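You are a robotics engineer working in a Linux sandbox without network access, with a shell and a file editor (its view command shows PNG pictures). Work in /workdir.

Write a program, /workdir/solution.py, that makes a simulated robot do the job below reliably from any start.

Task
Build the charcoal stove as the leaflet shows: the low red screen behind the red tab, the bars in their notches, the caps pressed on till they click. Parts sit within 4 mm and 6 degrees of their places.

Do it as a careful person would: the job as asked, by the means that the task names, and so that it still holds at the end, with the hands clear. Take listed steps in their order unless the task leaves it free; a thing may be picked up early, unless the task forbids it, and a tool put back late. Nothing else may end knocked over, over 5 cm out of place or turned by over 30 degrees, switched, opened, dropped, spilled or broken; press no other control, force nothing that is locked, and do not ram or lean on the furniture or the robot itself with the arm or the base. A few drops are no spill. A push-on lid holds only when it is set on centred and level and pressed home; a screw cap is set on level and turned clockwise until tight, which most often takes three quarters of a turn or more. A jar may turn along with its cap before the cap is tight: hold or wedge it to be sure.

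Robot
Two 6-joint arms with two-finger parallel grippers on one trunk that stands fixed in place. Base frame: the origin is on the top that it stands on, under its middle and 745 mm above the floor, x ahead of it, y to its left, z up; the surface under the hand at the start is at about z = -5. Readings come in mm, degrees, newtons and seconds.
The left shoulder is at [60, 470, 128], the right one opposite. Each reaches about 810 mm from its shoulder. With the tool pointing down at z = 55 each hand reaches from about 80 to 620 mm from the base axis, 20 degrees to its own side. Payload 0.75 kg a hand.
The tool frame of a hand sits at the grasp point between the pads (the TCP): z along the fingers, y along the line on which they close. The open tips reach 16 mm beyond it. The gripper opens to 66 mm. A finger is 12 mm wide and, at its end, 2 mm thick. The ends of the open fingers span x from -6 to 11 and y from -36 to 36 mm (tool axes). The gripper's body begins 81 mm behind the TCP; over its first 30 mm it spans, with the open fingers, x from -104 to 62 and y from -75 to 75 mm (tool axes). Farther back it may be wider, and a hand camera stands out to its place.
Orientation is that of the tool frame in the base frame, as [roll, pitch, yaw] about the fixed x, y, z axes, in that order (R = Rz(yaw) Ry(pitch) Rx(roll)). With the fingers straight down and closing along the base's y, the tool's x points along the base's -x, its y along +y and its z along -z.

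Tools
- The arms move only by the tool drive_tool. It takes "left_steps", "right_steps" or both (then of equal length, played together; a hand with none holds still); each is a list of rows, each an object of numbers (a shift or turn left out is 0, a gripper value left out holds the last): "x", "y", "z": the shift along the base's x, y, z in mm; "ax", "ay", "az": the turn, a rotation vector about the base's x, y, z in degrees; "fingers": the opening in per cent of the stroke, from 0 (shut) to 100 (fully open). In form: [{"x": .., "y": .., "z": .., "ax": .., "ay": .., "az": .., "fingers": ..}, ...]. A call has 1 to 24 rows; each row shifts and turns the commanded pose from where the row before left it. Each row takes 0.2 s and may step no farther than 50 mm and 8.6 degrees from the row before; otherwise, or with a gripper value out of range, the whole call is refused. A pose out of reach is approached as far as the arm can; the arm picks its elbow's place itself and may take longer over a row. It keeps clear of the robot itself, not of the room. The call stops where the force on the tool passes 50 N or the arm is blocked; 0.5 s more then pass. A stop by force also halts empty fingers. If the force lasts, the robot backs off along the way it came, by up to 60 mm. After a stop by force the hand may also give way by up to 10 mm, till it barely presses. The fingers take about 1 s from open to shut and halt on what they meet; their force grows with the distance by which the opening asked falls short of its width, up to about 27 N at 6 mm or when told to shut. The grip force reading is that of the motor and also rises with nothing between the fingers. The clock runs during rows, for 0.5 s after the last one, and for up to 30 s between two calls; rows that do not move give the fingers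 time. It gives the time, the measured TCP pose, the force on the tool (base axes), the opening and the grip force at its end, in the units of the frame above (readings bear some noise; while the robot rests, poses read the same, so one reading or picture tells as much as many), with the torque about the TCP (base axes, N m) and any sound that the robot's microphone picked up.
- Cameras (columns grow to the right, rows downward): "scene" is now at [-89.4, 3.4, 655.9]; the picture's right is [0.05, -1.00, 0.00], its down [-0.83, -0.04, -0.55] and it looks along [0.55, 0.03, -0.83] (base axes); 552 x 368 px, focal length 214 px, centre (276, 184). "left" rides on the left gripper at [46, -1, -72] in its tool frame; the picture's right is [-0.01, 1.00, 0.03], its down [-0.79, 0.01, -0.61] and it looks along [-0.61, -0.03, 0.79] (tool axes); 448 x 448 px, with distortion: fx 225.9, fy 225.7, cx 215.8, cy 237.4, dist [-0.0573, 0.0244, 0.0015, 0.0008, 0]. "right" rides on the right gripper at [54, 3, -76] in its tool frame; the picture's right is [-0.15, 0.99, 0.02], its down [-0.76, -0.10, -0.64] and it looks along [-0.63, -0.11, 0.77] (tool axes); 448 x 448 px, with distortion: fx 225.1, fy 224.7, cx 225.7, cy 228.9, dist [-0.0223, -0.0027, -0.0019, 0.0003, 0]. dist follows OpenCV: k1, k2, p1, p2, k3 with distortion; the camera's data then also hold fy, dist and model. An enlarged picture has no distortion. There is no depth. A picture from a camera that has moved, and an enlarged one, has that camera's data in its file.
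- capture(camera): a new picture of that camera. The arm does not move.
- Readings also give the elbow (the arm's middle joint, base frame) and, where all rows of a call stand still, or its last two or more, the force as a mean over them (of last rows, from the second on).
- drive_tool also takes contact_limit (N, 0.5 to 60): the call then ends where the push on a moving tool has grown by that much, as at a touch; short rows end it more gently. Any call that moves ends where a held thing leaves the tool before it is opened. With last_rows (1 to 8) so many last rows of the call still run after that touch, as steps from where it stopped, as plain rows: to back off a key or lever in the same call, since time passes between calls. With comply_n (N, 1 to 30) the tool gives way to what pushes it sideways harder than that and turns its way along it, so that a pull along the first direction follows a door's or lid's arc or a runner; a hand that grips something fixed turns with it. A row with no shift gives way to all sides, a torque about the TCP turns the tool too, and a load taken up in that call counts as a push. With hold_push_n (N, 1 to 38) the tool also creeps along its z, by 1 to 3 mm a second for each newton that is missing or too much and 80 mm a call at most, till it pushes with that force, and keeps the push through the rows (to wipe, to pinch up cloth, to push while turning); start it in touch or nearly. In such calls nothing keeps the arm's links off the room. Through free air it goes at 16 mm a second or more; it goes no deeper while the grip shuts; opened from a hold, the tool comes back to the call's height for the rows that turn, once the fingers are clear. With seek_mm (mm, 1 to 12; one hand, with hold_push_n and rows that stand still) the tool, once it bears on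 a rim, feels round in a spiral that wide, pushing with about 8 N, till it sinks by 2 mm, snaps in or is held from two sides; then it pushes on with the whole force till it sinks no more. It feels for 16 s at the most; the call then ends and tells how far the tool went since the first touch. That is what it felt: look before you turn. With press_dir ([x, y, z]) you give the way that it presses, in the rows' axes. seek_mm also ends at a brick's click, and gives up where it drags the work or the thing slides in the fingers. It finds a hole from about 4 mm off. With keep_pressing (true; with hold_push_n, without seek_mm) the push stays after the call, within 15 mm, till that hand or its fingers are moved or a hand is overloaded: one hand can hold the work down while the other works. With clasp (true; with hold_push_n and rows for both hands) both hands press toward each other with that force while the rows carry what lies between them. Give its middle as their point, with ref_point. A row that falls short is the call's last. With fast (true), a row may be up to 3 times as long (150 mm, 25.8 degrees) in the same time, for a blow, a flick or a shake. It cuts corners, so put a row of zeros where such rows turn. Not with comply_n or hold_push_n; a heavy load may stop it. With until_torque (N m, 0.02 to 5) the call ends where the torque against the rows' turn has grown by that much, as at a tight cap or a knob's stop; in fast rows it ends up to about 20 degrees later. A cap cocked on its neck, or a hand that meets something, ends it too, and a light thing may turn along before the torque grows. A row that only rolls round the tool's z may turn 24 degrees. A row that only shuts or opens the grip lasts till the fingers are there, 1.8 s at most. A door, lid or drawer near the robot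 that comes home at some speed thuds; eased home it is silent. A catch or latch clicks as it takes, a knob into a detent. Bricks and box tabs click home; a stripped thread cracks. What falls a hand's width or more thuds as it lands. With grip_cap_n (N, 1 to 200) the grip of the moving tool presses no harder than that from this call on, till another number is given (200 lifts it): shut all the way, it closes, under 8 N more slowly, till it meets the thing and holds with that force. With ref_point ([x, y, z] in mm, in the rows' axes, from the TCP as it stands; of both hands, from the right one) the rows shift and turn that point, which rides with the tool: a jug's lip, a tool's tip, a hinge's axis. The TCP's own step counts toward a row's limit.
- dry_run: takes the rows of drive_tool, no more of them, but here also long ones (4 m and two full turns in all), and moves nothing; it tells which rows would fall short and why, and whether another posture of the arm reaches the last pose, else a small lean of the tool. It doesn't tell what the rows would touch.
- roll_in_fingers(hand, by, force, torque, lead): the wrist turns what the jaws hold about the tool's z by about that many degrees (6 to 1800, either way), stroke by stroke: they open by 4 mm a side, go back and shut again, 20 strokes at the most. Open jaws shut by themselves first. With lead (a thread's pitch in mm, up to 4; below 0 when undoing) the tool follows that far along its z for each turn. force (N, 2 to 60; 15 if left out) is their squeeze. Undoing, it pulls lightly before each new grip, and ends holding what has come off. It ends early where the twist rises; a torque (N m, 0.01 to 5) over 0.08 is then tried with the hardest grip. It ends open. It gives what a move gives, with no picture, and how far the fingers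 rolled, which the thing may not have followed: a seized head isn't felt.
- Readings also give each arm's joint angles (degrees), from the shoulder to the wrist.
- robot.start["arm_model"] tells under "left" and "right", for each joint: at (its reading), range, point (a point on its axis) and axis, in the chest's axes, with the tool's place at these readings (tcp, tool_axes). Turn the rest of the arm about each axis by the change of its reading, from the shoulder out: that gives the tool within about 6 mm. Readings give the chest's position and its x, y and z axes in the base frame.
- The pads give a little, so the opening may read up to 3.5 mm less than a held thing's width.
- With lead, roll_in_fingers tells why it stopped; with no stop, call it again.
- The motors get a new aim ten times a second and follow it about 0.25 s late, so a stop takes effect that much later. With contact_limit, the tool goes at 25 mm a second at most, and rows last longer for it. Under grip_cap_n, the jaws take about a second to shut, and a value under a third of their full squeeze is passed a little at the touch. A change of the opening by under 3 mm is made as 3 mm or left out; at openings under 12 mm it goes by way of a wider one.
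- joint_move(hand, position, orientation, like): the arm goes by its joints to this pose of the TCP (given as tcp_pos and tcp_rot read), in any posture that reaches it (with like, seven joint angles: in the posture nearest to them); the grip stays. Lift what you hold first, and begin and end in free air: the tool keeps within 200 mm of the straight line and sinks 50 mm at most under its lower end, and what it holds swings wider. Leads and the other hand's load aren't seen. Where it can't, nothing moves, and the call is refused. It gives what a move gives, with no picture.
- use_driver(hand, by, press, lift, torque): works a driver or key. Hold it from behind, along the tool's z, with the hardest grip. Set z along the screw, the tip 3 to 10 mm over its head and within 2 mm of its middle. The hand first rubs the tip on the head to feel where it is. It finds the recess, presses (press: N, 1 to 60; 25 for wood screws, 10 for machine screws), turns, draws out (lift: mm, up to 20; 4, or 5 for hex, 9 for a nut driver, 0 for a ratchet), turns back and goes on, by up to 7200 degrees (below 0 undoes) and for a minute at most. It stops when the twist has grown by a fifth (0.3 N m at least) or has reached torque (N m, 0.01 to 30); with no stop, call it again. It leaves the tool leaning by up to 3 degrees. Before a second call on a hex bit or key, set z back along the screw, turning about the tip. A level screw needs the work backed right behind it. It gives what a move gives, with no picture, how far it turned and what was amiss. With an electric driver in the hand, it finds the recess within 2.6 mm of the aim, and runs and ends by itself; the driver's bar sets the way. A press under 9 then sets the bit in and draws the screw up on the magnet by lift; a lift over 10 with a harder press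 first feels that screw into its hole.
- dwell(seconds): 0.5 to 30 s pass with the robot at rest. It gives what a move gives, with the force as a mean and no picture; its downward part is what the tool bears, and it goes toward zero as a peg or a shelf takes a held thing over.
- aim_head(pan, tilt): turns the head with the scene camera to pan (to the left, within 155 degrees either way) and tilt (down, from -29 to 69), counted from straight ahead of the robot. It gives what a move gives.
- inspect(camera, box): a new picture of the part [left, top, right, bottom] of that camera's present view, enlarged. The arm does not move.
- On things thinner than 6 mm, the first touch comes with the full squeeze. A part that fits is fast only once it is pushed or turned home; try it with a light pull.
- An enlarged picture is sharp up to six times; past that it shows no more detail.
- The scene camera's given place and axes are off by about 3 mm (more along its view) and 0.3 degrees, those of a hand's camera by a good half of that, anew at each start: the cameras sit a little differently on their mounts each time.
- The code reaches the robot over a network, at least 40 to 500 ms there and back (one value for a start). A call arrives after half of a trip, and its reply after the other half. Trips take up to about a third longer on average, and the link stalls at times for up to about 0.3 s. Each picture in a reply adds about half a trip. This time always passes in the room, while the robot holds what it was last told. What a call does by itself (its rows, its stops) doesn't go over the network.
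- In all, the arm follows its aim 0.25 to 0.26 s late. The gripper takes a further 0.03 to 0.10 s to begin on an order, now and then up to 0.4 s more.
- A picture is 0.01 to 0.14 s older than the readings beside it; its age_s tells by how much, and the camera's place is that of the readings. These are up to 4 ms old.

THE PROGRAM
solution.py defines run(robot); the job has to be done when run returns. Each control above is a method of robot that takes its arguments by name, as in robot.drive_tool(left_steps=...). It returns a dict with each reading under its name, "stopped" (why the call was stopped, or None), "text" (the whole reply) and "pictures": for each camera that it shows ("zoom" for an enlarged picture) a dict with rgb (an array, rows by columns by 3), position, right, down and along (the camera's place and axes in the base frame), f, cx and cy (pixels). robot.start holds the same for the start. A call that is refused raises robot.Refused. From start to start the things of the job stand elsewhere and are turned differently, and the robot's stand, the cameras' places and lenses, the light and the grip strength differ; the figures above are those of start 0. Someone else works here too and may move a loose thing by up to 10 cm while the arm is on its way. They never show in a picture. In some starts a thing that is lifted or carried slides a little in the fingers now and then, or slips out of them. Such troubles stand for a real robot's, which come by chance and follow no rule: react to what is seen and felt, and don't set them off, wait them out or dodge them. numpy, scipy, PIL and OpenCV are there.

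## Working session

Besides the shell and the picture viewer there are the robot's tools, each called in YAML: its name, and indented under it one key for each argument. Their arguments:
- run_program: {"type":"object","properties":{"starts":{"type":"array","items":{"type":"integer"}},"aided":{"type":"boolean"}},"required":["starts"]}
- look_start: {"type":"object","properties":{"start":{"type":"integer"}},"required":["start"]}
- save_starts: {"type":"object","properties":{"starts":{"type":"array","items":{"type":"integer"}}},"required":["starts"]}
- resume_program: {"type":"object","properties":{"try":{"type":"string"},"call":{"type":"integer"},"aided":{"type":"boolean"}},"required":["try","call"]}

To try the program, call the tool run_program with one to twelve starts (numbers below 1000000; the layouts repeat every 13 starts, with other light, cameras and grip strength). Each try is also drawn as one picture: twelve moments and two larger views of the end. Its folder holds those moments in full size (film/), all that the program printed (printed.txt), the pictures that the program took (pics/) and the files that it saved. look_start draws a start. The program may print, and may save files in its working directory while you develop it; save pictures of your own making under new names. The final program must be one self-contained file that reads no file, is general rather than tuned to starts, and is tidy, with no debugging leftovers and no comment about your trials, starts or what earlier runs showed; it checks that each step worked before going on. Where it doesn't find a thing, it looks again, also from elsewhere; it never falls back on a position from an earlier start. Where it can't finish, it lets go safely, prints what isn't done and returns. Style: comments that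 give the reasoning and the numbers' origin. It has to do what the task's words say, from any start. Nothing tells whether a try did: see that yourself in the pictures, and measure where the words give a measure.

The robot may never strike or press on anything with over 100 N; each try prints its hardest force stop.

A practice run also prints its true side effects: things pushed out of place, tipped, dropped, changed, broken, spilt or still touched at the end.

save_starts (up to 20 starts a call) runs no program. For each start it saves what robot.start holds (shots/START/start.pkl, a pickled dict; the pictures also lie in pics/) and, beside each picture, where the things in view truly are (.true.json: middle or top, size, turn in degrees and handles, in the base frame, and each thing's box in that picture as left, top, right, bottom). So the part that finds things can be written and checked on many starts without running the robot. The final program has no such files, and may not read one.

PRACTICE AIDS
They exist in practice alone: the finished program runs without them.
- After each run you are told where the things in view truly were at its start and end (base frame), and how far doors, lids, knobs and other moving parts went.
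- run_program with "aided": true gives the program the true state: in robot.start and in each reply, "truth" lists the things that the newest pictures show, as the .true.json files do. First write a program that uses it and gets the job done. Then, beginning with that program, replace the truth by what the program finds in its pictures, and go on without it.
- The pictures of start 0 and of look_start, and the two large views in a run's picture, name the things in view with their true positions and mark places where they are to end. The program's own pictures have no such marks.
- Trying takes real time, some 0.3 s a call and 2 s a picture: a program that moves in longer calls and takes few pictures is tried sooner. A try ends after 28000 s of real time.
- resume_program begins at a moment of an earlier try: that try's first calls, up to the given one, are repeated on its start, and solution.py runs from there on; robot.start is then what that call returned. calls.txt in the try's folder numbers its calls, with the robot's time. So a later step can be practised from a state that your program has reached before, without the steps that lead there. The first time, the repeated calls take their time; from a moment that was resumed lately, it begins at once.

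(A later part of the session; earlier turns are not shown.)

```bash
cd /workdir && wc -l src/*.py exp/dbg.py && cat mk.sh
```

```text
   133 src/a_geom.py
   173 src/b_shapes.py
    79 src/c_belief.py
   290 src/d_arm.py
   309 src/e_vision.py
   205 src/f_find.py
   235 src/g_motion.py
   259 src/h_shop.py
   268 src/i_build.py
    88 exp/dbg.py
  2039 total
#!/bin/bash
cd /workdir; cat src/[a-i]*.py exp/dbg.py "$@" > solution.py
```

```bash
cd /workdir && cat src/h_shop.py
```

```text
# ----------------------------------------------------------------------------
# The workshop: what is where
# ----------------------------------------------------------------------------
KIT = {GRATE: 2, POST: 4, TALL_SCREEN: 1, NOTCHED_SCREEN: 2, LOW_SCREEN: 1, BAR: 3, CAP: 4}


def around(point, reach):
    return np.array([point - reach, point + reach])


class Workshop:
    def __init__(self, robot):
        self.belief = Belief()
        self.arms = [Arm(robot, side, self.belief) for side in ("left", "right")]
        self.sight = Sight(robot, self.belief, self.arms)
        self.table = self.belief.reset(Thing(None, flat_pose(0, 0, -5)), [0, 0, 5, 0, 0, 0])
        self.base = self.overview = None
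        self.seats, self.strays = [], set()

    @property
    def k(self):
        return self.sight.k

    def room(self, arm, without=None):
        return Room(self.sight, self.table, arm, without)

    def parts(self, *shapes):
        return [thing for thing in self.sight.things if thing.shape in shapes]

    # ---- getting about

    def park(self, arm):
        if abs(arm.q - arm.parked).max() > 5:
            arm.follow(self.room(arm).route(arm.parked))
            arm.fingers(STROKE)
            self.belief.loosen(arm.slop, 6 * arm.SLOP)  # the arm is calibrated for working postures, not for this one

    def travel(self, arm, T):
        for other in self.arms:
            if other is not arm:
                self.park(other)
        goal = arm.solve(T)
        if goal is None:
            raise Trouble(f"the {arm.side} hand cannot reach that far")
        arm.follow(self.room(arm).route(goal))

    def vantages(self, arm, point):
        """Readings, in random order, at which the hand's camera looks at the point from free air; near ones come first."""
        room, random = self.room(arm), self.sight.random
        sight_line = turn(Y * -17) @ Z  # the middle of what the fingers never hide
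        for distance in np.r_[random.uniform(220, 330, 400), random.uniform(330, 500, 400)]:
            R = turn(np.r_[random.normal(0, 22, 2), 0]) @ turn(Z * random.uniform(-180, 180)) @ DOWN
            q = arm.solve(pose(point - R @ (arm.camera.value[:3, 3] + sight_line * distance), R), spare=10)
            if q is not None and q[0] < 85 and arm.outreach(q) < 590 and (R @ sight_line)[2] < -0.65 and room.margins(q).min() > 28:
                yield q

    # ---- getting to know the room

    def survey(self):
        """Wide views, from the head first and then from the resting hands."""
        for arm in self.arms:
            self.park(arm)
        self.overview = self.sight.survey(self.sight.head, np.vstack([spots([x], [-450, 720], [z]) for x, z in ((-20, 0), (650, 150))]))
        yield self.overview
        for arm in self.arms:
            yield self.sight.survey(arm.camera, spots([80, 520], [-250, 330], [0, 150]))

    def find_kit(self, view):
        """Look for everything where it waits in a kit that is laid out."""
        sight, belief, find = self.sight, self.belief, Finder(self.sight, view, self.table).find
        self.base = find([BASE], flat_pose(0, 0, PLATE_TOP), scales=(0.93, 1.0, 1.07))
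        if not self.base:
            return False
        belief.loosen(self.base, np.multiply([6, 6, 0.3, 0, 0, 0.3], 1 if view is self.overview else 6))
        k = self.k
        find(LEAFLETS, pose(R=turn(Y * 30)), around(self.base.pose[:3, 3] + 200 * X, [80, 200, 0]), range(-24, 25, 2), least=0.4)
        board = find([BOARD], pose(), yaws=range(-60, 60, 2), least=0.35)
        if board:
            for y in HOLDERS:
                post = belief.reset(Thing(POST, board.value @ flat_pose(0, y * k, BOARD_TOP * k), self.table), [2.5, 2.5, 0.3, 0.3, 0.3, 3])
                if sight.fit([view], [post], 0.35, only=[post]):
                    sight.things.append(post)
            for shape, x, z, reach in ((CAP, -100, BOARD_TOP, [100, 150, 0]), (BAR, -190, RAIL_TOP, 85)):
                for _ in range(KIT[shape]):
                    find([shape], flat_pose(0, 0, z * k), around(apply(board.pose, x * k * X), reach))
        racked = flat_pose(0, 0, RACK_FLOOR * k)
        low = find([LOW_SCREEN], racked)
        for shape in (NOTCHED_SCREEN, NOTCHED_SCREEN, TALL_SCREEN) if low else ():  # they stand side by side
            find([shape], racked, around(low.pose[:3, 3], 150), yaw_of(low.pose) + np.arange(-6, 7, 2), least=0.4)
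        for _ in range(KIT[GRATE]):
            find([GRATE], pose())
        return True

    def calibrate(self, arm, marks):
        """Look at known things, each time from where the arm's pose is least sure."""

        def doubt(q):
            levers = arm.levers(q)
            i = np.concatenate([self.belief.index[unknown] for unknown in levers])
            v, w = np.hsplit(np.vstack(list(levers.values())), 2)
            lever = np.c_[v + np.cross(w, arm.pose_at(q)[:3, 3]), 300 * w]
            return np.trace(lever.T @ self.belief.cov[np.ix_(i, i)] @ lever)

        choices = [(tuple(q), mark) for mark in marks for q in itertools.islice(self.vantages(arm, mark.pose[:3, 3]), 25)]
        seen = 0
        for _ in range(min(16, len(choices))):
            # The base comes first and often: its many edges are matched even while the arm is degrees off.
            q, mark = max(choices, key=lambda c: (c[1] is self.base or seen in (2, 4, 5), doubt(np.array(c[0]))))
            choices.remove((q, mark))
            with contextlib.suppress(Trouble):
                self.travel(arm, arm.pose_at(np.array(q)))
                seen += self.sight.fit([self.sight.look(arm.camera, self.sight.outline(mark), 40)], marks, 0.6) > 0
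            log("calib", arm.side, np.round(q), arm.offsets.value, self.k, self.table.pose[2, 3], self.base.pose[:3, 3])  #DBG
            if seen == 8:
                break
        if seen < 4:
            raise Trouble(f"the {arm.side} hand's camera does not recognise the kit")

    def refit(self, thing, only=None):
        """Match a thing afresh in the overview, so that its pose hangs together with that camera's errors."""
        self.belief.reset(thing, [0, 0, 0, 2.5 if thing.shape in SCREENS else 0.05, 0.05, 0])
        self.belief.loosen(thing, [9, 9, 0.3, 0, 0, 1.5], about=pose(R=thing.pose[:3, :3].T))
        self.sight.fit([self.overview], [thing], 0.35, only)

    def prepare(self):
        if not any(self.find_kit(view) for _ in range(2) for view in self.survey()):
            raise Trouble("the stove's base is not found")
        marks = self.parts(BASE, GRATE, BAR)
        for mark in marks[1:]:
            self.refit(mark)
        self.sight.fit([self.sight.look(self.sight.head, self.sight.outline(self.base), 2)], [self.base])
        for arm in self.arms:
            self.calibrate(arm, marks)
        for thing in self.sight.things:  # the head camera is now known better, and with it all that it saw
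            if thing not in marks:
                self.refit(thing, only=[thing])
        self.lay_out_seats()

    def lay_out_seats(self):
        """The parts' places on the base, in the leaflet's order."""
        sides = {"back": (1, 0), "left": (0, 1), "right": (0, -1), "front": (-1, 0)}
        posts = {f"{a} {b}": PITCH * np.add(sides[a], sides[b]) for a in ("back", "front") for b in ("left", "right")}
        drop = POST_TOP - SOCKET_TOP
        places = (
            [(side, GRATE, (0, TRAY_MIDDLE * sides[side][1], 0), 0, TRAY_TOP) for side in ("right", "left")]
            + [(corner, POST, (*p, 0), 0, SOCKET_TOP) for corner, p in posts.items()]
            + [(side, shape, (*np.multiply(sides[side], PITCH), SOCKET_TOP), 90 * sides[side][0], drop) for side, shape in (
                ("back", TALL_SCREEN), ("right", NOTCHED_SCREEN), ("left", NOTCHED_SCREEN), ("front", LOW_SCREEN))]
            + [(row, BAR, (x, 0, SOCKET_TOP + TALL - NOTCH_DEPTH), 90, NOTCH_DEPTH)
               for row, x in zip(("back", "middle", "front"), NOTCHES)]
            + [(corner, CAP, (*p, POST_TOP), 0, PIN_TOP - POST_TOP) for corner, p in posts.items()])
        self.seats = [Place(f"{where} {shape.name}", shape, flat_pose(*np.multiply(p, self.k), yaw), self.base, entry * self.k)
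                      for where, shape, p, yaw, entry in places]

    # ---- keeping track

    def seated_pose(self, T, place):
        """Of the poses that a part's symmetry allows at a place, the nearest to T."""
        spin = yaw_of(inv(place.pose) @ T)
        return place.pose @ flat_pose(0, 0, 0, spin - wrap(spin, 360 / place.shape.symmetry))

    def misfit(self, part, place):
        """How far each corner of the part's underside is from where the place has it."""
        underside = corners(part.shape.bounds)[::2] * self.k
        return apply(part.pose, underside) - apply(self.seated_pose(part.pose, place), underside)

    def sits(self, part, seat):
        """Once all the way down, a part is held true by its guides; beside them it would be a centimetre off.

        Only a bar is free along its length. The task allows 4 mm, of which 1 is left for the error of sight.
        """
        misfit = self.misfit(part, seat)
        along, _, up = misfit.mean(0) @ seat.pose[:3, :3]
        return abs(misfit).max() < 6.5 and angle(part.pose[:3, 2], Z) < 15 and up < 3 and (part.shape is not BAR or abs(along) < 3)

    def snap(self, part, seat):
        """The guides tell a seated part's pose better than sight does."""
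        T = self.seated_pose(part.pose, seat)
        along = offset(T, part.pose)[0] * (part.shape is BAR)
        part.value, part.parent, seat.part = inv(self.base.pose) @ T @ pose(along * X), self.base, part
        self.belief.reset(part, [0.5, 0.5, 0.3, 0.25, 0.25, 0.5])

    def settle(self, part):
        """A part that seems to lie flat on the table does so exactly. A bar's four sides are alike."""
        middle, T = pose(part.shape.bounds.mean(0) * self.k), part.pose
        T = T @ middle
        if part.shape is BAR:
            T = max((T @ pose(R=turn(X * roll)) for roll in (0, 90, 180, 270)), key=lambda T: T[2, 2])
        level = pose(T[:3, 3], T[:3, :3] @ turn(np.cross(T[2, :3].round(), T[2, :3]) / DEG)) @ inv(middle)
        height = apply(level, part.shape.skin * self.k)[:, 2].min() - self.table.pose[2, 3]
        lies = abs(T[2, :3]).max() > np.cos(3 * DEG) and abs(height) < 3.5
        part.value, part.parent = inv(self.table.pose) @ (shifted(level, -height * Z) if lies else T @ inv(middle)), self.table
        self.belief.reset(part, 0.5)

    def neighbours(self, place):
        """The filled seats whose parts guide a part into this place or lie over it."""
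        way = apply(place.pose, place.shape.skin * self.k)
        return [seat for seat in self.seats if seat.part and seat is not place
                and box_distance(seat.shape.bulk * self.k, apply(inv(seat.pose), way)).min() < 4]

    def shut_in(self, seat):
        """Whether later parts are in the way, so that pulling at this one would take the stove apart."""
        return any(self.seats.index(other) > self.seats.index(seat) for other in self.neighbours(seat))

    def unsettle(self, part):
        """Allow for a small shift, which is hardest to notice along the part's length."""
        size = part.shape.bounds[1] - part.shape.bounds[0]
        self.belief.loosen(part, np.r_[2 + size / 35, 2, 2, 2], about=pose(part.shape.bounds.mean(0)))

    def recognise(self, views, part):
        """Whether the part is still about where it was. Its pose is changed only if another matches clearly better."""
        hits, total = self.sight.tally(views, [part])
        if total < 100:  # hidden
            return True
        saved = self.belief.save()
        self.unsettle(part)
        moved = self.sight.fit(views, [part], max(0.75, hits / total + 0.05), only=[part])
        if not moved:
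            self.belief.restore(saved)
        log("stock", part.shape.name, part.pose[:3, 3], round(total), hits / total, moved, vs_truth(self, part))  #DBG
        return moved or hits > 0.45 * total

    def hunt(self, views, area, lost):
        """Search for the missing parts, also where the lost ones were. Tells whether any are missing still."""
        for shape, count in KIT.items():
            hints = [part.pose for part in lost if part.shape is shape]
            while len(self.parts(shape)) < count and (T := Hunt(self.sight, views, self.table, shape).find(area, hints)) is not None:
                part = Thing(shape, T)
                self.settle(part)
                self.sight.things.append(part)
                self.strays.add(part)
                log("hunted", part.shape.name, part.pose[:3, 3], part.pose[:3, 2], vs_truth(self, part))  #DBG
        return len(self.parts(*KIT)) < sum(KIT.values())

    def take_stock(self, suspect=None):
        """See where all the parts are now, and which seats are filled.

        The suspect is sought afresh: shifted by a rung or by its own width, a part still matches its old pose fairly well.
        """
        sight, views = self.sight, list(self.survey())
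        sight.fit(views, [self.base] + [seat.part for seat in self.seats if seat.part], 0.3)
        debug_stock(self, views, suspect)  #DBG
        lost = [part for part in self.parts(*KIT) if part is suspect or not self.recognise(views, part)]
        sight.things = [thing for thing in sight.things if thing not in lost]
        spot = (suspect or self.base).pose[:3, 3] * [1, 1, 0]
        missing = self.hunt(views, around(spot, 180), lost) and self.hunt(views, WORKTOP, lost)
        # What is inside or behind something shows only to a hand that comes over it.
        for point, arm in itertools.product([spot, self.base.pose[:3, 3]], self.arms):
            q = next(self.vantages(arm, point), None) if missing else None
            if q is not None:
                self.travel(arm, arm.pose_at(q))
                missing = self.hunt([self.overview, sight.look(arm.camera, corners(around(point, 180)))], around(point, 180), lost)
        for seat in self.seats:
            seat.part = None
            for part in self.parts(seat.shape):
                if self.sits(part, seat):
                    self.snap(part, seat)
```

```bash
cd /workdir && cat src/f_find.py
```

```text
# ----------------------------------------------------------------------------
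# Finding parts whose places are not known at all
# ----------------------------------------------------------------------------
WORKTOP = box((-100, 700), (-520, 760), (0, 130))  # where parts are looked for


class Finder:
    """Searches one view: colour proposes places, the model's edges decide."""

    def __init__(self, sight, view, table):
        self.sight, self.view, self.table = sight, view, table

    def proposals(self, shape, rest, k, yaws, area):
        """Scores and poses, best first, for the shape resting so on the table."""
        view, rest = self.view, self.table.pose @ rest
        paint = {colour: points * k @ rest[:3, :3].T for colour, points in shape.paint.items()}
        colour, (anchor, *_) = next(iter(paint.items()))
        stride = 3 if norm(shape.bounds[1]) < 200 or shape is BASE else 5
        seeds = view.on_level(np.argwhere(view.masks[colour][::stride, ::stride])[:, ::-1] * stride, rest[2, 3] + anchor[2])
        seeds = seeds[((seeds > area[0]) & (seeds < area[1]))[:, :2].all(1)]
        if yaws is None:  # a step moves the part's ends by about 5 mm
            yaws = np.arange(0, 360 / shape.symmetry, min(10, 300 / abs(shape.bounds[:, :2]).max()))
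        found = []
        for yaw in yaws:
            R = turn(Z * yaw)
            places = seeds - R @ anchor
            for colour, points in paint.items():
                places = places[view.at(view.masks[colour], view.pixels(places[:, None] + points @ R.T)).mean(1) > 0.78]
            # Places within one square of 100 mm show nearly the same edges.
            squares = np.unique(places[:, :2] // 100 @ [1, 100], return_inverse=True)[1]
            for group in (places[squares == i] for i in set(squares)):
                T = pose(group.mean(0), R @ rest[:3, :3])
                i = shape.facing(apply(inv(T), view.camera.pose[:3, 3]) / k, 500)
                if shape in SCREENS:  # in the rack they hide each other's lower parts
                    i = i[shape.points[i, 2] > shape.bounds[1, 2] - 35]
                points = apply(T, shape.points[i[:120]] * k)
                step = view.pixels(points + shape.tangents[i[:120]] @ T[:3, :3].T) - view.pixels(points)
                for n, keep in ((25, 60), (120, 4)):
                    pixels = view.pixels(group[:, None] + points[:n] - T[:3, 3])
                    score = (1 / (1 + (view.edge_distance(pixels, step[:n, ::-1] * [1, -1]) / 3) ** 2)).mean(1)
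                    best = np.argsort(-score)[:keep]
                    group, score = group[best], score[best]
                found += [(s, pose(p, T[:3, :3])) for s, p in zip(score, group)]
        return sorted(found, key=lambda f: -f[0])

    def find(self, shapes, rest, area=WORKTOP, yaws=None, scales=None, least=0.55):
        """The best match for a part that rests so on the table, or None.

        With scales, the kit's scale is sought too.
        """
        sight, belief = self.sight, self.sight.belief
        found = [(score, shape, T, k) for shape in shapes for k in scales or [sight.k]
                 for score, T in self.proposals(shape, rest, k, yaws, area)[:600]]
        tried, best, before = [], (0, None, None), belief.save()
        for _, shape, T, k in sorted(found, key=lambda f: -f[0]):
            if len(tried) < 4 and all(norm(T[:3, 3] - p) > 9 for p in tried) and not self.taken(shape, T):
                tried.append(T[:3, 3])
                sight.scale.value = np.array([k])
                thing = belief.reset(Thing(shape, inv(self.table.pose) @ T, self.table), 0.1)
                belief.loosen(thing, [4, 4, 0.3, 0, 0, 0 if shape is CAP else 3], about=pose(R=T[:3, :3].T))
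                quality = sight.fit([self.view], [thing], least, only=None if scales else [thing])
                if quality > best[0] and not self.taken(shape, thing.pose):
                    best = quality, thing, belief.save()
                belief.restore(before)
        if best[1]:
            belief.restore(best[2])
            sight.things.append(best[1])
            best[1].quality = best[0]  #DBG
        return best[1]

    def taken(self, shape, T):
        """Whether a part there would overlap a like one that is known already."""
        points = apply(T, np.vstack(list(shape.paint.values())) * self.sight.k)
        return any(box_distance(shape.bounds[None] * self.sight.k, apply(inv(other.pose), points)).min() < 6
                   for other in self.sight.things if other.shape is shape)


class Hunt:
    """Searches several views at once for a part that may lie anyhow, on anything.

    Random poses are rated by the edges and colour that nothing known accounts
    for, and the best of each neighbourhood are bred further.
    """

    CELL = 5  # pixels to a cell of the depth map

    def __init__(self, sight, views, table, shape, backdrops):
        self.sight, self.views, self.floor, self.shape = sight, views, table.pose[2, 3], shape
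        self.middle = shape.bounds.mean(0) * sight.k
        self.seeds, self.maps = zip(*[self.maps_of(view, backdrops.get(view.camera)) for view in views])

    def maps_of(self, view, backdrop):
        """The unexplained edges' pixels; then the known things' depth, the distances from those edges, and each pixel's worth by colour."""
        sight, colour = self.sight, next(iter(self.shape.paint))
        depth = np.full(view.size[::-1] // self.CELL + 1, np.inf, np.float32)
        worth = cv2.blur(view.masks[colour] - np.float32(0.5), (3, 3)) * (colour in HUES)
        for thing in sight.things:
            points = apply(thing.pose, thing.shape.surface * sight.k)
            columns, rows = (view.pixels(points).clip(0, view.size - 1) // self.CELL).astype(int).T
            np.minimum.at(depth, (rows, columns), apply(inv(view.camera.pose), points)[:, 2])
            for row, column in set(zip(rows * self.CELL, columns * self.CELL)) if thing.shape is self.shape else ():
                worth[row:row + self.CELL, column:column + self.CELL] = 0
        edges = sight.other_edges(view, sight.things, backdrop) & view.free
        return np.argwhere(edges & (cv2.dilate(worth, np.ones((7, 7))) >= 0)), (depth, distances_from(edges), worth)

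    def rate(self, centres, R, count, width):
        """Scores of many poses, from so many edge points that may lie off by about this width in pixels."""
        if len(R) > 1000:
            return np.concatenate([self.rate(centres[j:j + 1000], R[j:j + 1000], count, width) for j in range(0, len(R), 1000)])
        shape, i = self.shape, self.shape.exposed[:count]
        local = np.float32(np.vstack([shape.points[i], shape.surface[:count // 3]]) * self.sight.k - self.middle)
        n, scores = len(i), np.zeros(len(R))
        for view, (depth, distances, worth) in zip(self.views, self.maps):
            to_camera = np.float32(inv(view.camera.pose))
            axes, origins = to_camera[:3, :3] @ np.float32(R), np.float32(apply(to_camera, centres))
            x, y, z = (axes[:, a] @ local.T + origins[:, a:a + 1] for a in range(3))
            x, y = x / np.maximum(z, 1), y / np.maximum(z, 1)
            columns, rows = (np.int32(ray * float(view.f) + float(centre + 0.5)).clip(0, size - 1)
                             for ray, centre, size in zip((x, y), view.centre, view.size.tolist()))
            shown = view.free[rows, columns] & (z < depth[rows // self.CELL, columns // self.CELL] + 12)
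            eyes = -np.einsum("nij,ni->nj", axes, origins)
            a, b = (eyes @ normals[i].T > (normals[i] * local[:n]).sum(1) for normals in shape.normals)
            dx, dy, dz = (axes[:, a] @ np.float32(shape.tangents[i].T) for a in range(3))
            dx, dy = dx - x[:, :n] * dz, dy - y[:, :n] * dz
            away = distances[direction_of(np.stack([dy, -dx], -1)), rows[:, :n], columns[:, :n]] / np.float32(4 * width)
            lengths = np.where(shape.outline_only[i], a ^ b, a | b) * shown[:, :n] * np.hypot(dx, dy)
            scores += (lengths * (1 / (1 + away ** 2) - 0.3)).mean(1) + (shown[:, n:] * worth[rows[:, n:], columns[:, n:]]).mean(1)
        return scores

    def scatter(self, view, seeds, area, count=20000):
        """Random poses, mostly level and low down, that each lay one of the part's edges along an edge in the view."""
        shape, k, random = self.shape, self.sight.k, self.sight.random
        heading = np.where(random.random(count) < 0.7, 90 * random.integers(0, 4, count), random.uniform(0, 360, count)) * DEG
        lean = 90 * np.maximum(random.uniform(-0.5, 1, count), 0) ** 2
        R = (Rotation.from_rotvec(Z * random.uniform(0, 360, (count, 1)), degrees=True).as_matrix()
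             @ Rotation.from_rotvec(np.c_[lean * np.cos(heading), lean * np.sin(heading), 0 * lean], degrees=True).as_matrix()
             @ random.choice(shape.rests, count))
        seeds, i = random.choice(seeds, count), random.choice(shape.exposed, count)
        levers, tangents = (np.einsum("nij,nj->ni", R, v) for v in (shape.points[i] * k - self.middle, shape.tangents[i]))
        heights = self.floor + abs(R[:, 2]) @ (shape.bounds[1] * k - self.middle) + 150 * random.random(count) ** 4
        points = view.on_level(seeds[:, :0:-1], (heights + levers[:, 2])[:, None])
        along = direction_of((view.pixels(points + tangents) - view.pixels(points))[:, ::-1] * [1, -1]) == seeds[:, 0]
        keep = along & ((points - levers > area[0]) & (points - levers < area[1]))[:, :2].all(1)
        return (points - levers)[keep], R[keep]

    def poses(self, area):
        """Likely poses, best first."""
        random, eye = self.sight.random, self.views[0].camera.pose[:3, 3]
        size = (self.shape.bounds[1] - self.shape.bounds[0]) * self.sight.k
        radii = np.hypot(np.roll(size, 1), np.roll(size, 2)) / 2  # about each axis
        batches = []
        for view, seeds, rounds in zip(self.views, self.seeds, (20, 8, 8)):
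            spot, reach = view.on_level(seeds[:, :0:-1], self.floor + 50), size.max() / 2 + 100
            seeds = seeds[((spot > area[0] - reach) & (spot < area[1] + reach))[:, :2].all(1)]
            batches += [self.scatter(view, seeds, area) for _ in range(rounds) if len(seeds)]
        if not any(len(R) for _, R in batches):
            return []
        centres, R = map(np.concatenate, zip(*batches))
        scores = self.rate(centres, R, 45, 5)
        for width, keep in zip(np.geomspace(6, 1.5, 14), np.geomspace(400, 8, 14).astype(int)):
            order = np.argsort(-scores)
            kinds = np.c_[centres // 25, np.round(R[:, :, 2])][order]
            best = order[np.sort(np.unique(kinds @ random.random(6), return_index=True)[1])[:keep]]
            brood = 8000 // len(best)
            noise = random.normal(size=(len(best), brood, 7)) * width * (random.random((len(best), brood, 7)) < 0.4)
            noise *= np.linspace(0, 1.5, brood)[:, None]  # the first of a brood is its parent
            noise, R, centres = noise.reshape(-1, 7), np.repeat(R[best], brood, 0), np.repeat(centres[best], brood, 0)
            centres = centres + np.einsum("nij,nj->ni", R, noise[:, :3] * (0.7 + size / 120)) + 2 * noise[:, 6:] * unit(centres - eye)
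            R = R @ Rotation.from_rotvec(noise[:, 3:6] / radii).as_matrix()
            scores = self.rate(centres, R, int(40 + 250 / width), width)
            fittest = scores.reshape(-1, brood).argmax(1) + brood * np.arange(len(best))
            centres, R, scores = centres[fittest], R[fittest], scores[fittest]
        self.scores = np.sort(scores)[::-1]  #DBG
        return [pose(centres[i], R[i]) @ pose(-self.middle) for i in np.argsort(-scores)]

    def possible(self, T):
        """Whether the part can be there without passing through the table or a known thing."""
        k = self.sight.k
        points = apply(T, self.shape.surface[:400] * k)
        gaps = np.min([box_distance(t.shape.boxes * k, apply(inv(t.pose), points)) for t in self.sight.things], axis=0)
        return ((gaps < -0.5) | (points[:, 2] < self.floor - 4)).mean() < 0.2 and (gaps < 1).mean() < 0.7

    def verified(self, views, poses, least):
        """The poses that can be fitted to the views, by the length of edge that speaks for them less that against."""
        sight, belief, middle = self.sight, self.sight.belief, pose(self.middle)
        found, before = [], belief.save()
        for T in poses:
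            part = belief.reset(Thing(self.shape, T), [2.5, 2.5, 2.5, 3, 3, 3], about=middle)
            if self.possible(T) and sight.fit(views, [part], least, only=[part]) and self.possible(part.pose):
                hits, total = sight.tally(views, [part])
                found.append((2 * hits - total, part.pose))
                log("  candidate", self.shape.name, apply(part.pose, middle[:3, 3]), part.pose[:3, 2], round(total), hits / total)  #DBG
            belief.restore(before)
        return [T for _, T in sorted(found, key=lambda f: -f[0])]

    def find(self, area, hints):
        """The part's pose or None. Close-ups confirm it, and tell which way up it is."""
        middle = pose(self.shape.points.mean(0) * self.sight.k)
        for T in self.verified(self.views, hints + self.poses(area), 0.5)[:3]:
            twins = [T @ middle @ pose(R=turn(axis * 180)) @ inv(middle) for axis in (0 * X, X)]
            for found in self.verified(self.sight.close_ups(Thing(self.shape, T)), twins, 0.66):
                return found
        return None
```

```bash
cd /workdir && cat src/i_build.py
```

```text
# ----------------------------------------------------------------------------
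# Building
# ----------------------------------------------------------------------------
class Builder(Workshop):
    def __init__(self, robot):
        super().__init__(robot)
        self.mishaps = collections.Counter()  # by arm and grasp
        self.clicked = set()  # the caps that were heard to click

    def vacant(self):
        """The seats that are still to be filled, and can be."""
        return [seat for seat in self.seats if not (seat.part or seat in self.clicked or self.shut_in(seat))]

    # ---- choosing part, hand and grasp

    def way_stations(self, shape):
        """Places where a part can be left for another hand or grasp."""
        if shape in SCREENS:  # a screen stands only in grooves
            return [Place("way station", shape, seat.value, self.base, seat.entry) for seat in self.vacant() if seat.shape in SCREENS
                    and all(norm((part.pose - seat.pose)[:2, 3]) > 30 for part in self.parts(*SCREENS))]
        room, view, stations = self.room(self.arms[0]), self.overview, []

        def drawback(p):  # both hands reach best in front of the robot, and the table should look bare
            patch = view.pixels(apply(self.table.pose, p + spots(range(-30, 31, 6), range(-30, 31, 6), [0])))
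            return norm((p - 150 * X) * [1, 2, 0]) - 300 * view.at(view.masks["plain"], patch).mean()

        grid = sorted(spots(range(90, 420, 30), range(-150, 151, 30), [0]), key=drawback)
        for rest in shape.rests:
            upright = rest[2, 2] > 0.5
            for yaw in np.arange(0, 360 / (shape.symmetry if upright else 1), 45):
                R = turn(Z * yaw) @ rest
                points = shape.skin * self.k @ R.T
                chosen = []
                for p in np.array(grid) - Z * points[:, 2].min():
                    if (len(chosen) < (3 if upright else 1) and all(norm(p - other) > 55 for other in chosen)
                            and room.gap(apply(self.table.pose, p + points)) > 30):
                        chosen.append(p)
                stations += [Place("way station", shape, pose(p, R), self.table, 0.0) for p in chosen]
        return stations

    def depth_of(self, part):
        """How far the part has to rise to be free of what is round it."""
        room, points = self.room(self.arms[0], part), apply(part.pose, part.shape.skin * self.k)
        least = 16 if part.shape is POST or part.shape in SCREENS else 0  # holders and rack
        return max([least] + [h + 2 for h in range(0, 130, 2) if room.gap(points + Z * h) < 1])

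    def plan(self, seat):
        """The next move toward filling the seat. What has strayed is taken first, before it gets in the way."""
        loose = [part for part in self.parts(seat.shape) if all(other.part is not part for other in self.seats)]
        planner, stations = Planner(seat.shape, self.arms, self.room, self.mishaps), self.way_stations(seat.shape)
        for parts in ([part for part in loose if part in self.strays], loose):
            starts = [Place("old place", part.shape, part.value, part.parent, self.depth_of(part), part) for part in parts]
            move = starts and planner.first_move(starts, stations, seat)
            if move:
                log("plan", seat.name, "->", move.end.name, move.arm.side, move.start.pose[:3, 3].round(), move.start.entry, move.end_hold.grasp.point, move.end_hold.grasp.tilt, move.cost)  #DBG
                return move
        raise Trouble(f"no {seat.shape.name} is {'within reach' if loose else 'found'}")

    # ---- picking up

    def pick(self, arm, place, hold):
        sight, belief, part, width = self.sight, self.belief, place.part, hold.grasp.width * self.k
        self.travel(arm, part.pose @ hold.back)
        if arm.opening < STROKE - 5:
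            arm.fingers(STROKE)
        belief.loosen(part, [2, 2, 0.3, 2 if part.shape in SCREENS else 0.2, 0.2, 4 if part.shape is POST else 1])
        before = part.pose  #DBG
        if not sight.fit([sight.look(arm.camera, sight.outline(part), 15)], [part], 0.7):
            raise Trouble(f"the {part.shape.name} is not where it was")
        log("seen", offset(before, part.pose).round(1), vs_truth(self, part))  #DBG
        arm.fingers(width + hold.grasp.slack)
        grip, way = part.pose @ hold.tool, unit((part.pose @ (hold.back - hold.tool))[:3, 3])
        arm.straight(part.pose @ hold.back, shifted(grip, 20 * way))
        arm.approach(grip, 12 * way, 1.8, tries=3)
        if arm.miss(grip) > 5:
            raise Trouble(f"the fingers do not get round the {part.shape.name}")
        arm.fingers(0)
        log("grip", arm.opening, width, arm.reading[arm.side + "_grasp_force"], offset(grip, arm.pose))  #DBG
        if not width - 4.5 < arm.opening < width + 2.5:
            raise Trouble(f"the fingers missed the {part.shape.name}")
        # The pads centre the part and square it with themselves.
        d = offset(grip, arm.pose) * [1, 0, 1, 0, 1, 0]
        place.value, part.value, part.parent, arm.load, arm.clicked = part.value, inv(nudged(hold.tool, d)), arm, part, False
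        belief.reset(part, [1.5, 1.2, 1.5, 1, 2, 1], about=inv(part.value) @ pose(10 * Z))

    # ---- putting in

    def above(self, arm, place, hold, height):
        """The tool's pose with its load so high over the place, turned as the hold has it."""
        held = arm.load.value
        return shifted(self.seated_pose(place.pose @ hold.tool @ held, place) @ inv(held), Z * height)

    def eye_up(self, arm, place):
        """See how the load sits in the fingers, and how the hand stands to the stove. Returns the corners' heights."""
        part, views = arm.load, self.sight.close_ups(arm.load, place)
        before = part.value  #DBG
        self.sight.fit(views, [self.base] + [seat.part for seat in self.neighbours(place)], 0.55)
        for doubt in (1, 3):  # between the pads a part can slide two ways and pivot
            self.belief.loosen(part, [3 * doubt, 0.2, 3 * doubt, 0.3, 4 * doubt, 0.3], about=inv(part.value) @ pose(10 * Z))
            if self.sight.fit(views, [part], 0.65 if doubt == 1 else 0.45):
                log("inhand", offset(inv(before), inv(part.value)).round(1), self.belief.spread(part).round(1), "misfit", self.misfit(part, place)[[0, 3]].ravel(), vs_truth(self, part))  #DBG
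                return self.misfit(part, place)[:, 2]
        raise Trouble(f"the {part.shape.name} is not seen in the hand")

    def enter(self, arm, place, hold):
        """Bring the load over the place and thread it into what guides it."""
        above = functools.partial(self.above, arm, place, hold)
        arm.straight(shifted(arm.pose, Z * (self.depth_of(arm.load) + 16)), step=8, touching=True)
        self.travel(arm, above(place.entry + 20))
        self.eye_up(arm, place)
        if not place.entry:
            return
        for attempt in range(7):
            aside = turn(Z * 72 * attempt) @ X * (1.2 if attempt > 1 else 0)  # after two misses, feel round
            arm.approach(shifted(above(place.entry + 8), aside), 12 * Z, 1.8)
            arm.straight(shifted(above(max(place.entry - 11, -1)), aside), step=3, touching=True)
            if arm.clicked or self.eye_up(arm, place).max() < max(place.entry - 6.5, 4):  # past the chamfers
                return
            arm.straight(shifted(arm.pose, 12 * Z), above(place.entry + 20), step=6)
        raise Trouble(f"the {arm.load.shape.name} does not go in")

    def bear_down(self, arm, forces, done):
        for newtons in forces:
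            if done() or norm(arm.reading[arm.side + "_force"]) > 40:  # the robot breaks off at 50 N
                break
            arm.press(newtons)
        if newtons > forces[0]:
            arm.press(0)

    def lower(self, arm, place, hold):
        """Let the load down its guides, stage by stage so that it is straightened before it wedges."""
        part, above = arm.load, functools.partial(self.above, arm, place, hold)

        def height():
            return self.misfit(part, place)[:, 2].mean()

        for _ in range(8):
            if height() < 18:
                break
            aim = max(height() - 28, 8)
            arm.straight(above(aim), step=5, touching=True)
            if self.eye_up(arm, place).mean() > aim + 7:
                arm.straight(above(height() + 2), step=5, touching=True)
        else:
            raise Trouble(f"the {part.shape.name} is wedged")
        arm.straight(above(-1), step=4, touching=True)
        if part.shape is CAP and place in self.seats:
            self.bear_down(arm, range(8, 50, 5), lambda: arm.clicked or height() < -1.5)  # or the pads slip down it
        else:
            self.bear_down(arm, (4, 8), lambda: height() < 1.2)

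    def thumb(self, arm, cap):
        """Press a cap on with the shut fingertips."""
        R = arm.pose[:3, :3]
        corner = TIP * Z - np.clip(40 * R[2, 0], -5, 5) * X  # of tilted fingers, the lowest one
        T = pose(apply(cap.pose, Z * 16 * self.k) - R @ corner, R)
        arm.fingers(0)
        arm.straight(shifted(T, 22 * Z))
        arm.approach(shifted(T, 10 * Z), 12 * Z, 2)
        arm.straight(T, step=4, touching=True)
        self.bear_down(arm, range(8, 65, 5), lambda: arm.clicked)
        arm.straight(shifted(T, 25 * Z))

    def let_go(self, arm, hold):
        """Open the fingers and draw them back the way they came."""
        part, arm.load = arm.load, None
        if part:
            part.value, part.parent = inv(self.table.pose) @ part.pose, self.table
            self.belief.reset(part, 1)
        arm.fingers(hold.grasp.width * self.k + hold.grasp.slack)
        arm.straight(arm.pose @ inv(hold.tool) @ hold.back)

    def put(self, arm, place, hold):
        part = arm.load
        self.enter(arm, place, hold)
        with contextlib.suppress(Trouble):  # what wedges slides home once it is let go; pulling would lift the posts
            self.lower(arm, place, hold)
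        self.let_go(arm, hold)
        part.value, part.parent = inv(place.parent.pose) @ self.seated_pose(part.pose, place), place.parent
        if part.shape is CAP and place in self.seats:
            for _ in range(2):
                if not arm.clicked:
                    self.thumb(arm, part)
            if arm.clicked:
                self.clicked.add(place)
        self.unsettle(part)
        seen = self.sight.fit(self.sight.close_ups(part), [part])
        log("placed", seen, self.misfit(part, place)[[0, 3]].ravel(), arm.clicked, vs_truth(self, part))  #DBG
        if not seen or place.parent is self.base and not self.sits(part, place):
            raise Trouble(f"the {part.shape.name} does not sit right")
        if place.parent is self.base:
            self.snap(part, place)
        else:
            self.settle(part)

    def set_down(self, arm):
        """The last resort: lower the load onto whatever is under it."""
        room, T = self.room(arm), arm.pose
        while (q := arm.solve(shifted(T, -3 * Z))) is not None and min(room.gaps(q, arm.opening)) > 0:
            T = shifted(T, -3 * Z)
        arm.straight(T, step=5, touching=True)

    # ---- the whole job

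    def carry_out(self, move):
        """Make a move. However it ends, the hand is empty afterwards."""
        arm, grasp = move.arm, move.end_hold.grasp
        try:
            self.pick(arm, move.start, move.start_hold)
            held = arm.opening
            for place, hold in [(move.end, move.end_hold)] * 2 + [(move.start, move.start_hold)]:
                try:
                    return self.put(arm, place, hold)
                except Trouble as trouble:
                    if not arm.load or arm.opening < min(held - 1, 0.7 * held) or place is move.start:
                        raise
                    print("Trying again:", trouble)
                    self.mishaps[arm, grasp] += 1
        except Trouble:
            self.mishaps[arm, grasp] += 0.5
            if arm.load and arm.opening > 1:
                with contextlib.suppress(Trouble):
                    self.set_down(arm)
            self.let_go(arm, move.start_hold)
            raise

    def build(self):
        """Fill the seats in their order. Stock is taken at first, after every setback, and at the end."""
        suspect, setbacks = None, collections.Counter()
        while max(setbacks.values(), default=0) < 4 and sum(setbacks.values()) < 25:
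            try:
                self.take_stock(suspect)
                if not self.vacant():
                    return
                for seat in self.vacant():
                    for _ in range(6):  # way stations and second tries included
                        if not seat.part:
                            move = self.plan(seat)
                            suspect = move.start.part
                            self.carry_out(move)
                            suspect = None
                    if not seat.part:
                        raise Trouble(f"the {seat.name} does not get to its seat")
            except Trouble as trouble:
                print("Setback:", trouble)
                setbacks[str(trouble), len(self.vacant())] += 1

    def undone(self):
        if not self.seats:
            return ["the whole stove"]
        silent = [seat for seat in self.seats if seat.shape is CAP and seat.part and seat not in self.clicked]
        return [seat.name for seat in self.seats if not seat.part] + [f"{seat.name} (no click heard)" for seat in silent]


def run(robot):
    robot = Spy(robot)  #DBG
    builder = Builder(robot)
    try:
        builder.prepare()
        checkpoint(builder, "prep")  #DBG
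        builder.build()
    except (Trouble, robot.Refused) as trouble:
        print("Giving up:", trouble)
    for arm in builder.arms:
        with contextlib.suppress(Trouble, robot.Refused):
            builder.park(arm)
    undone = builder.undone()
    print("Not done: " + ", ".join(undone) if undone else "The stove is built.")
```

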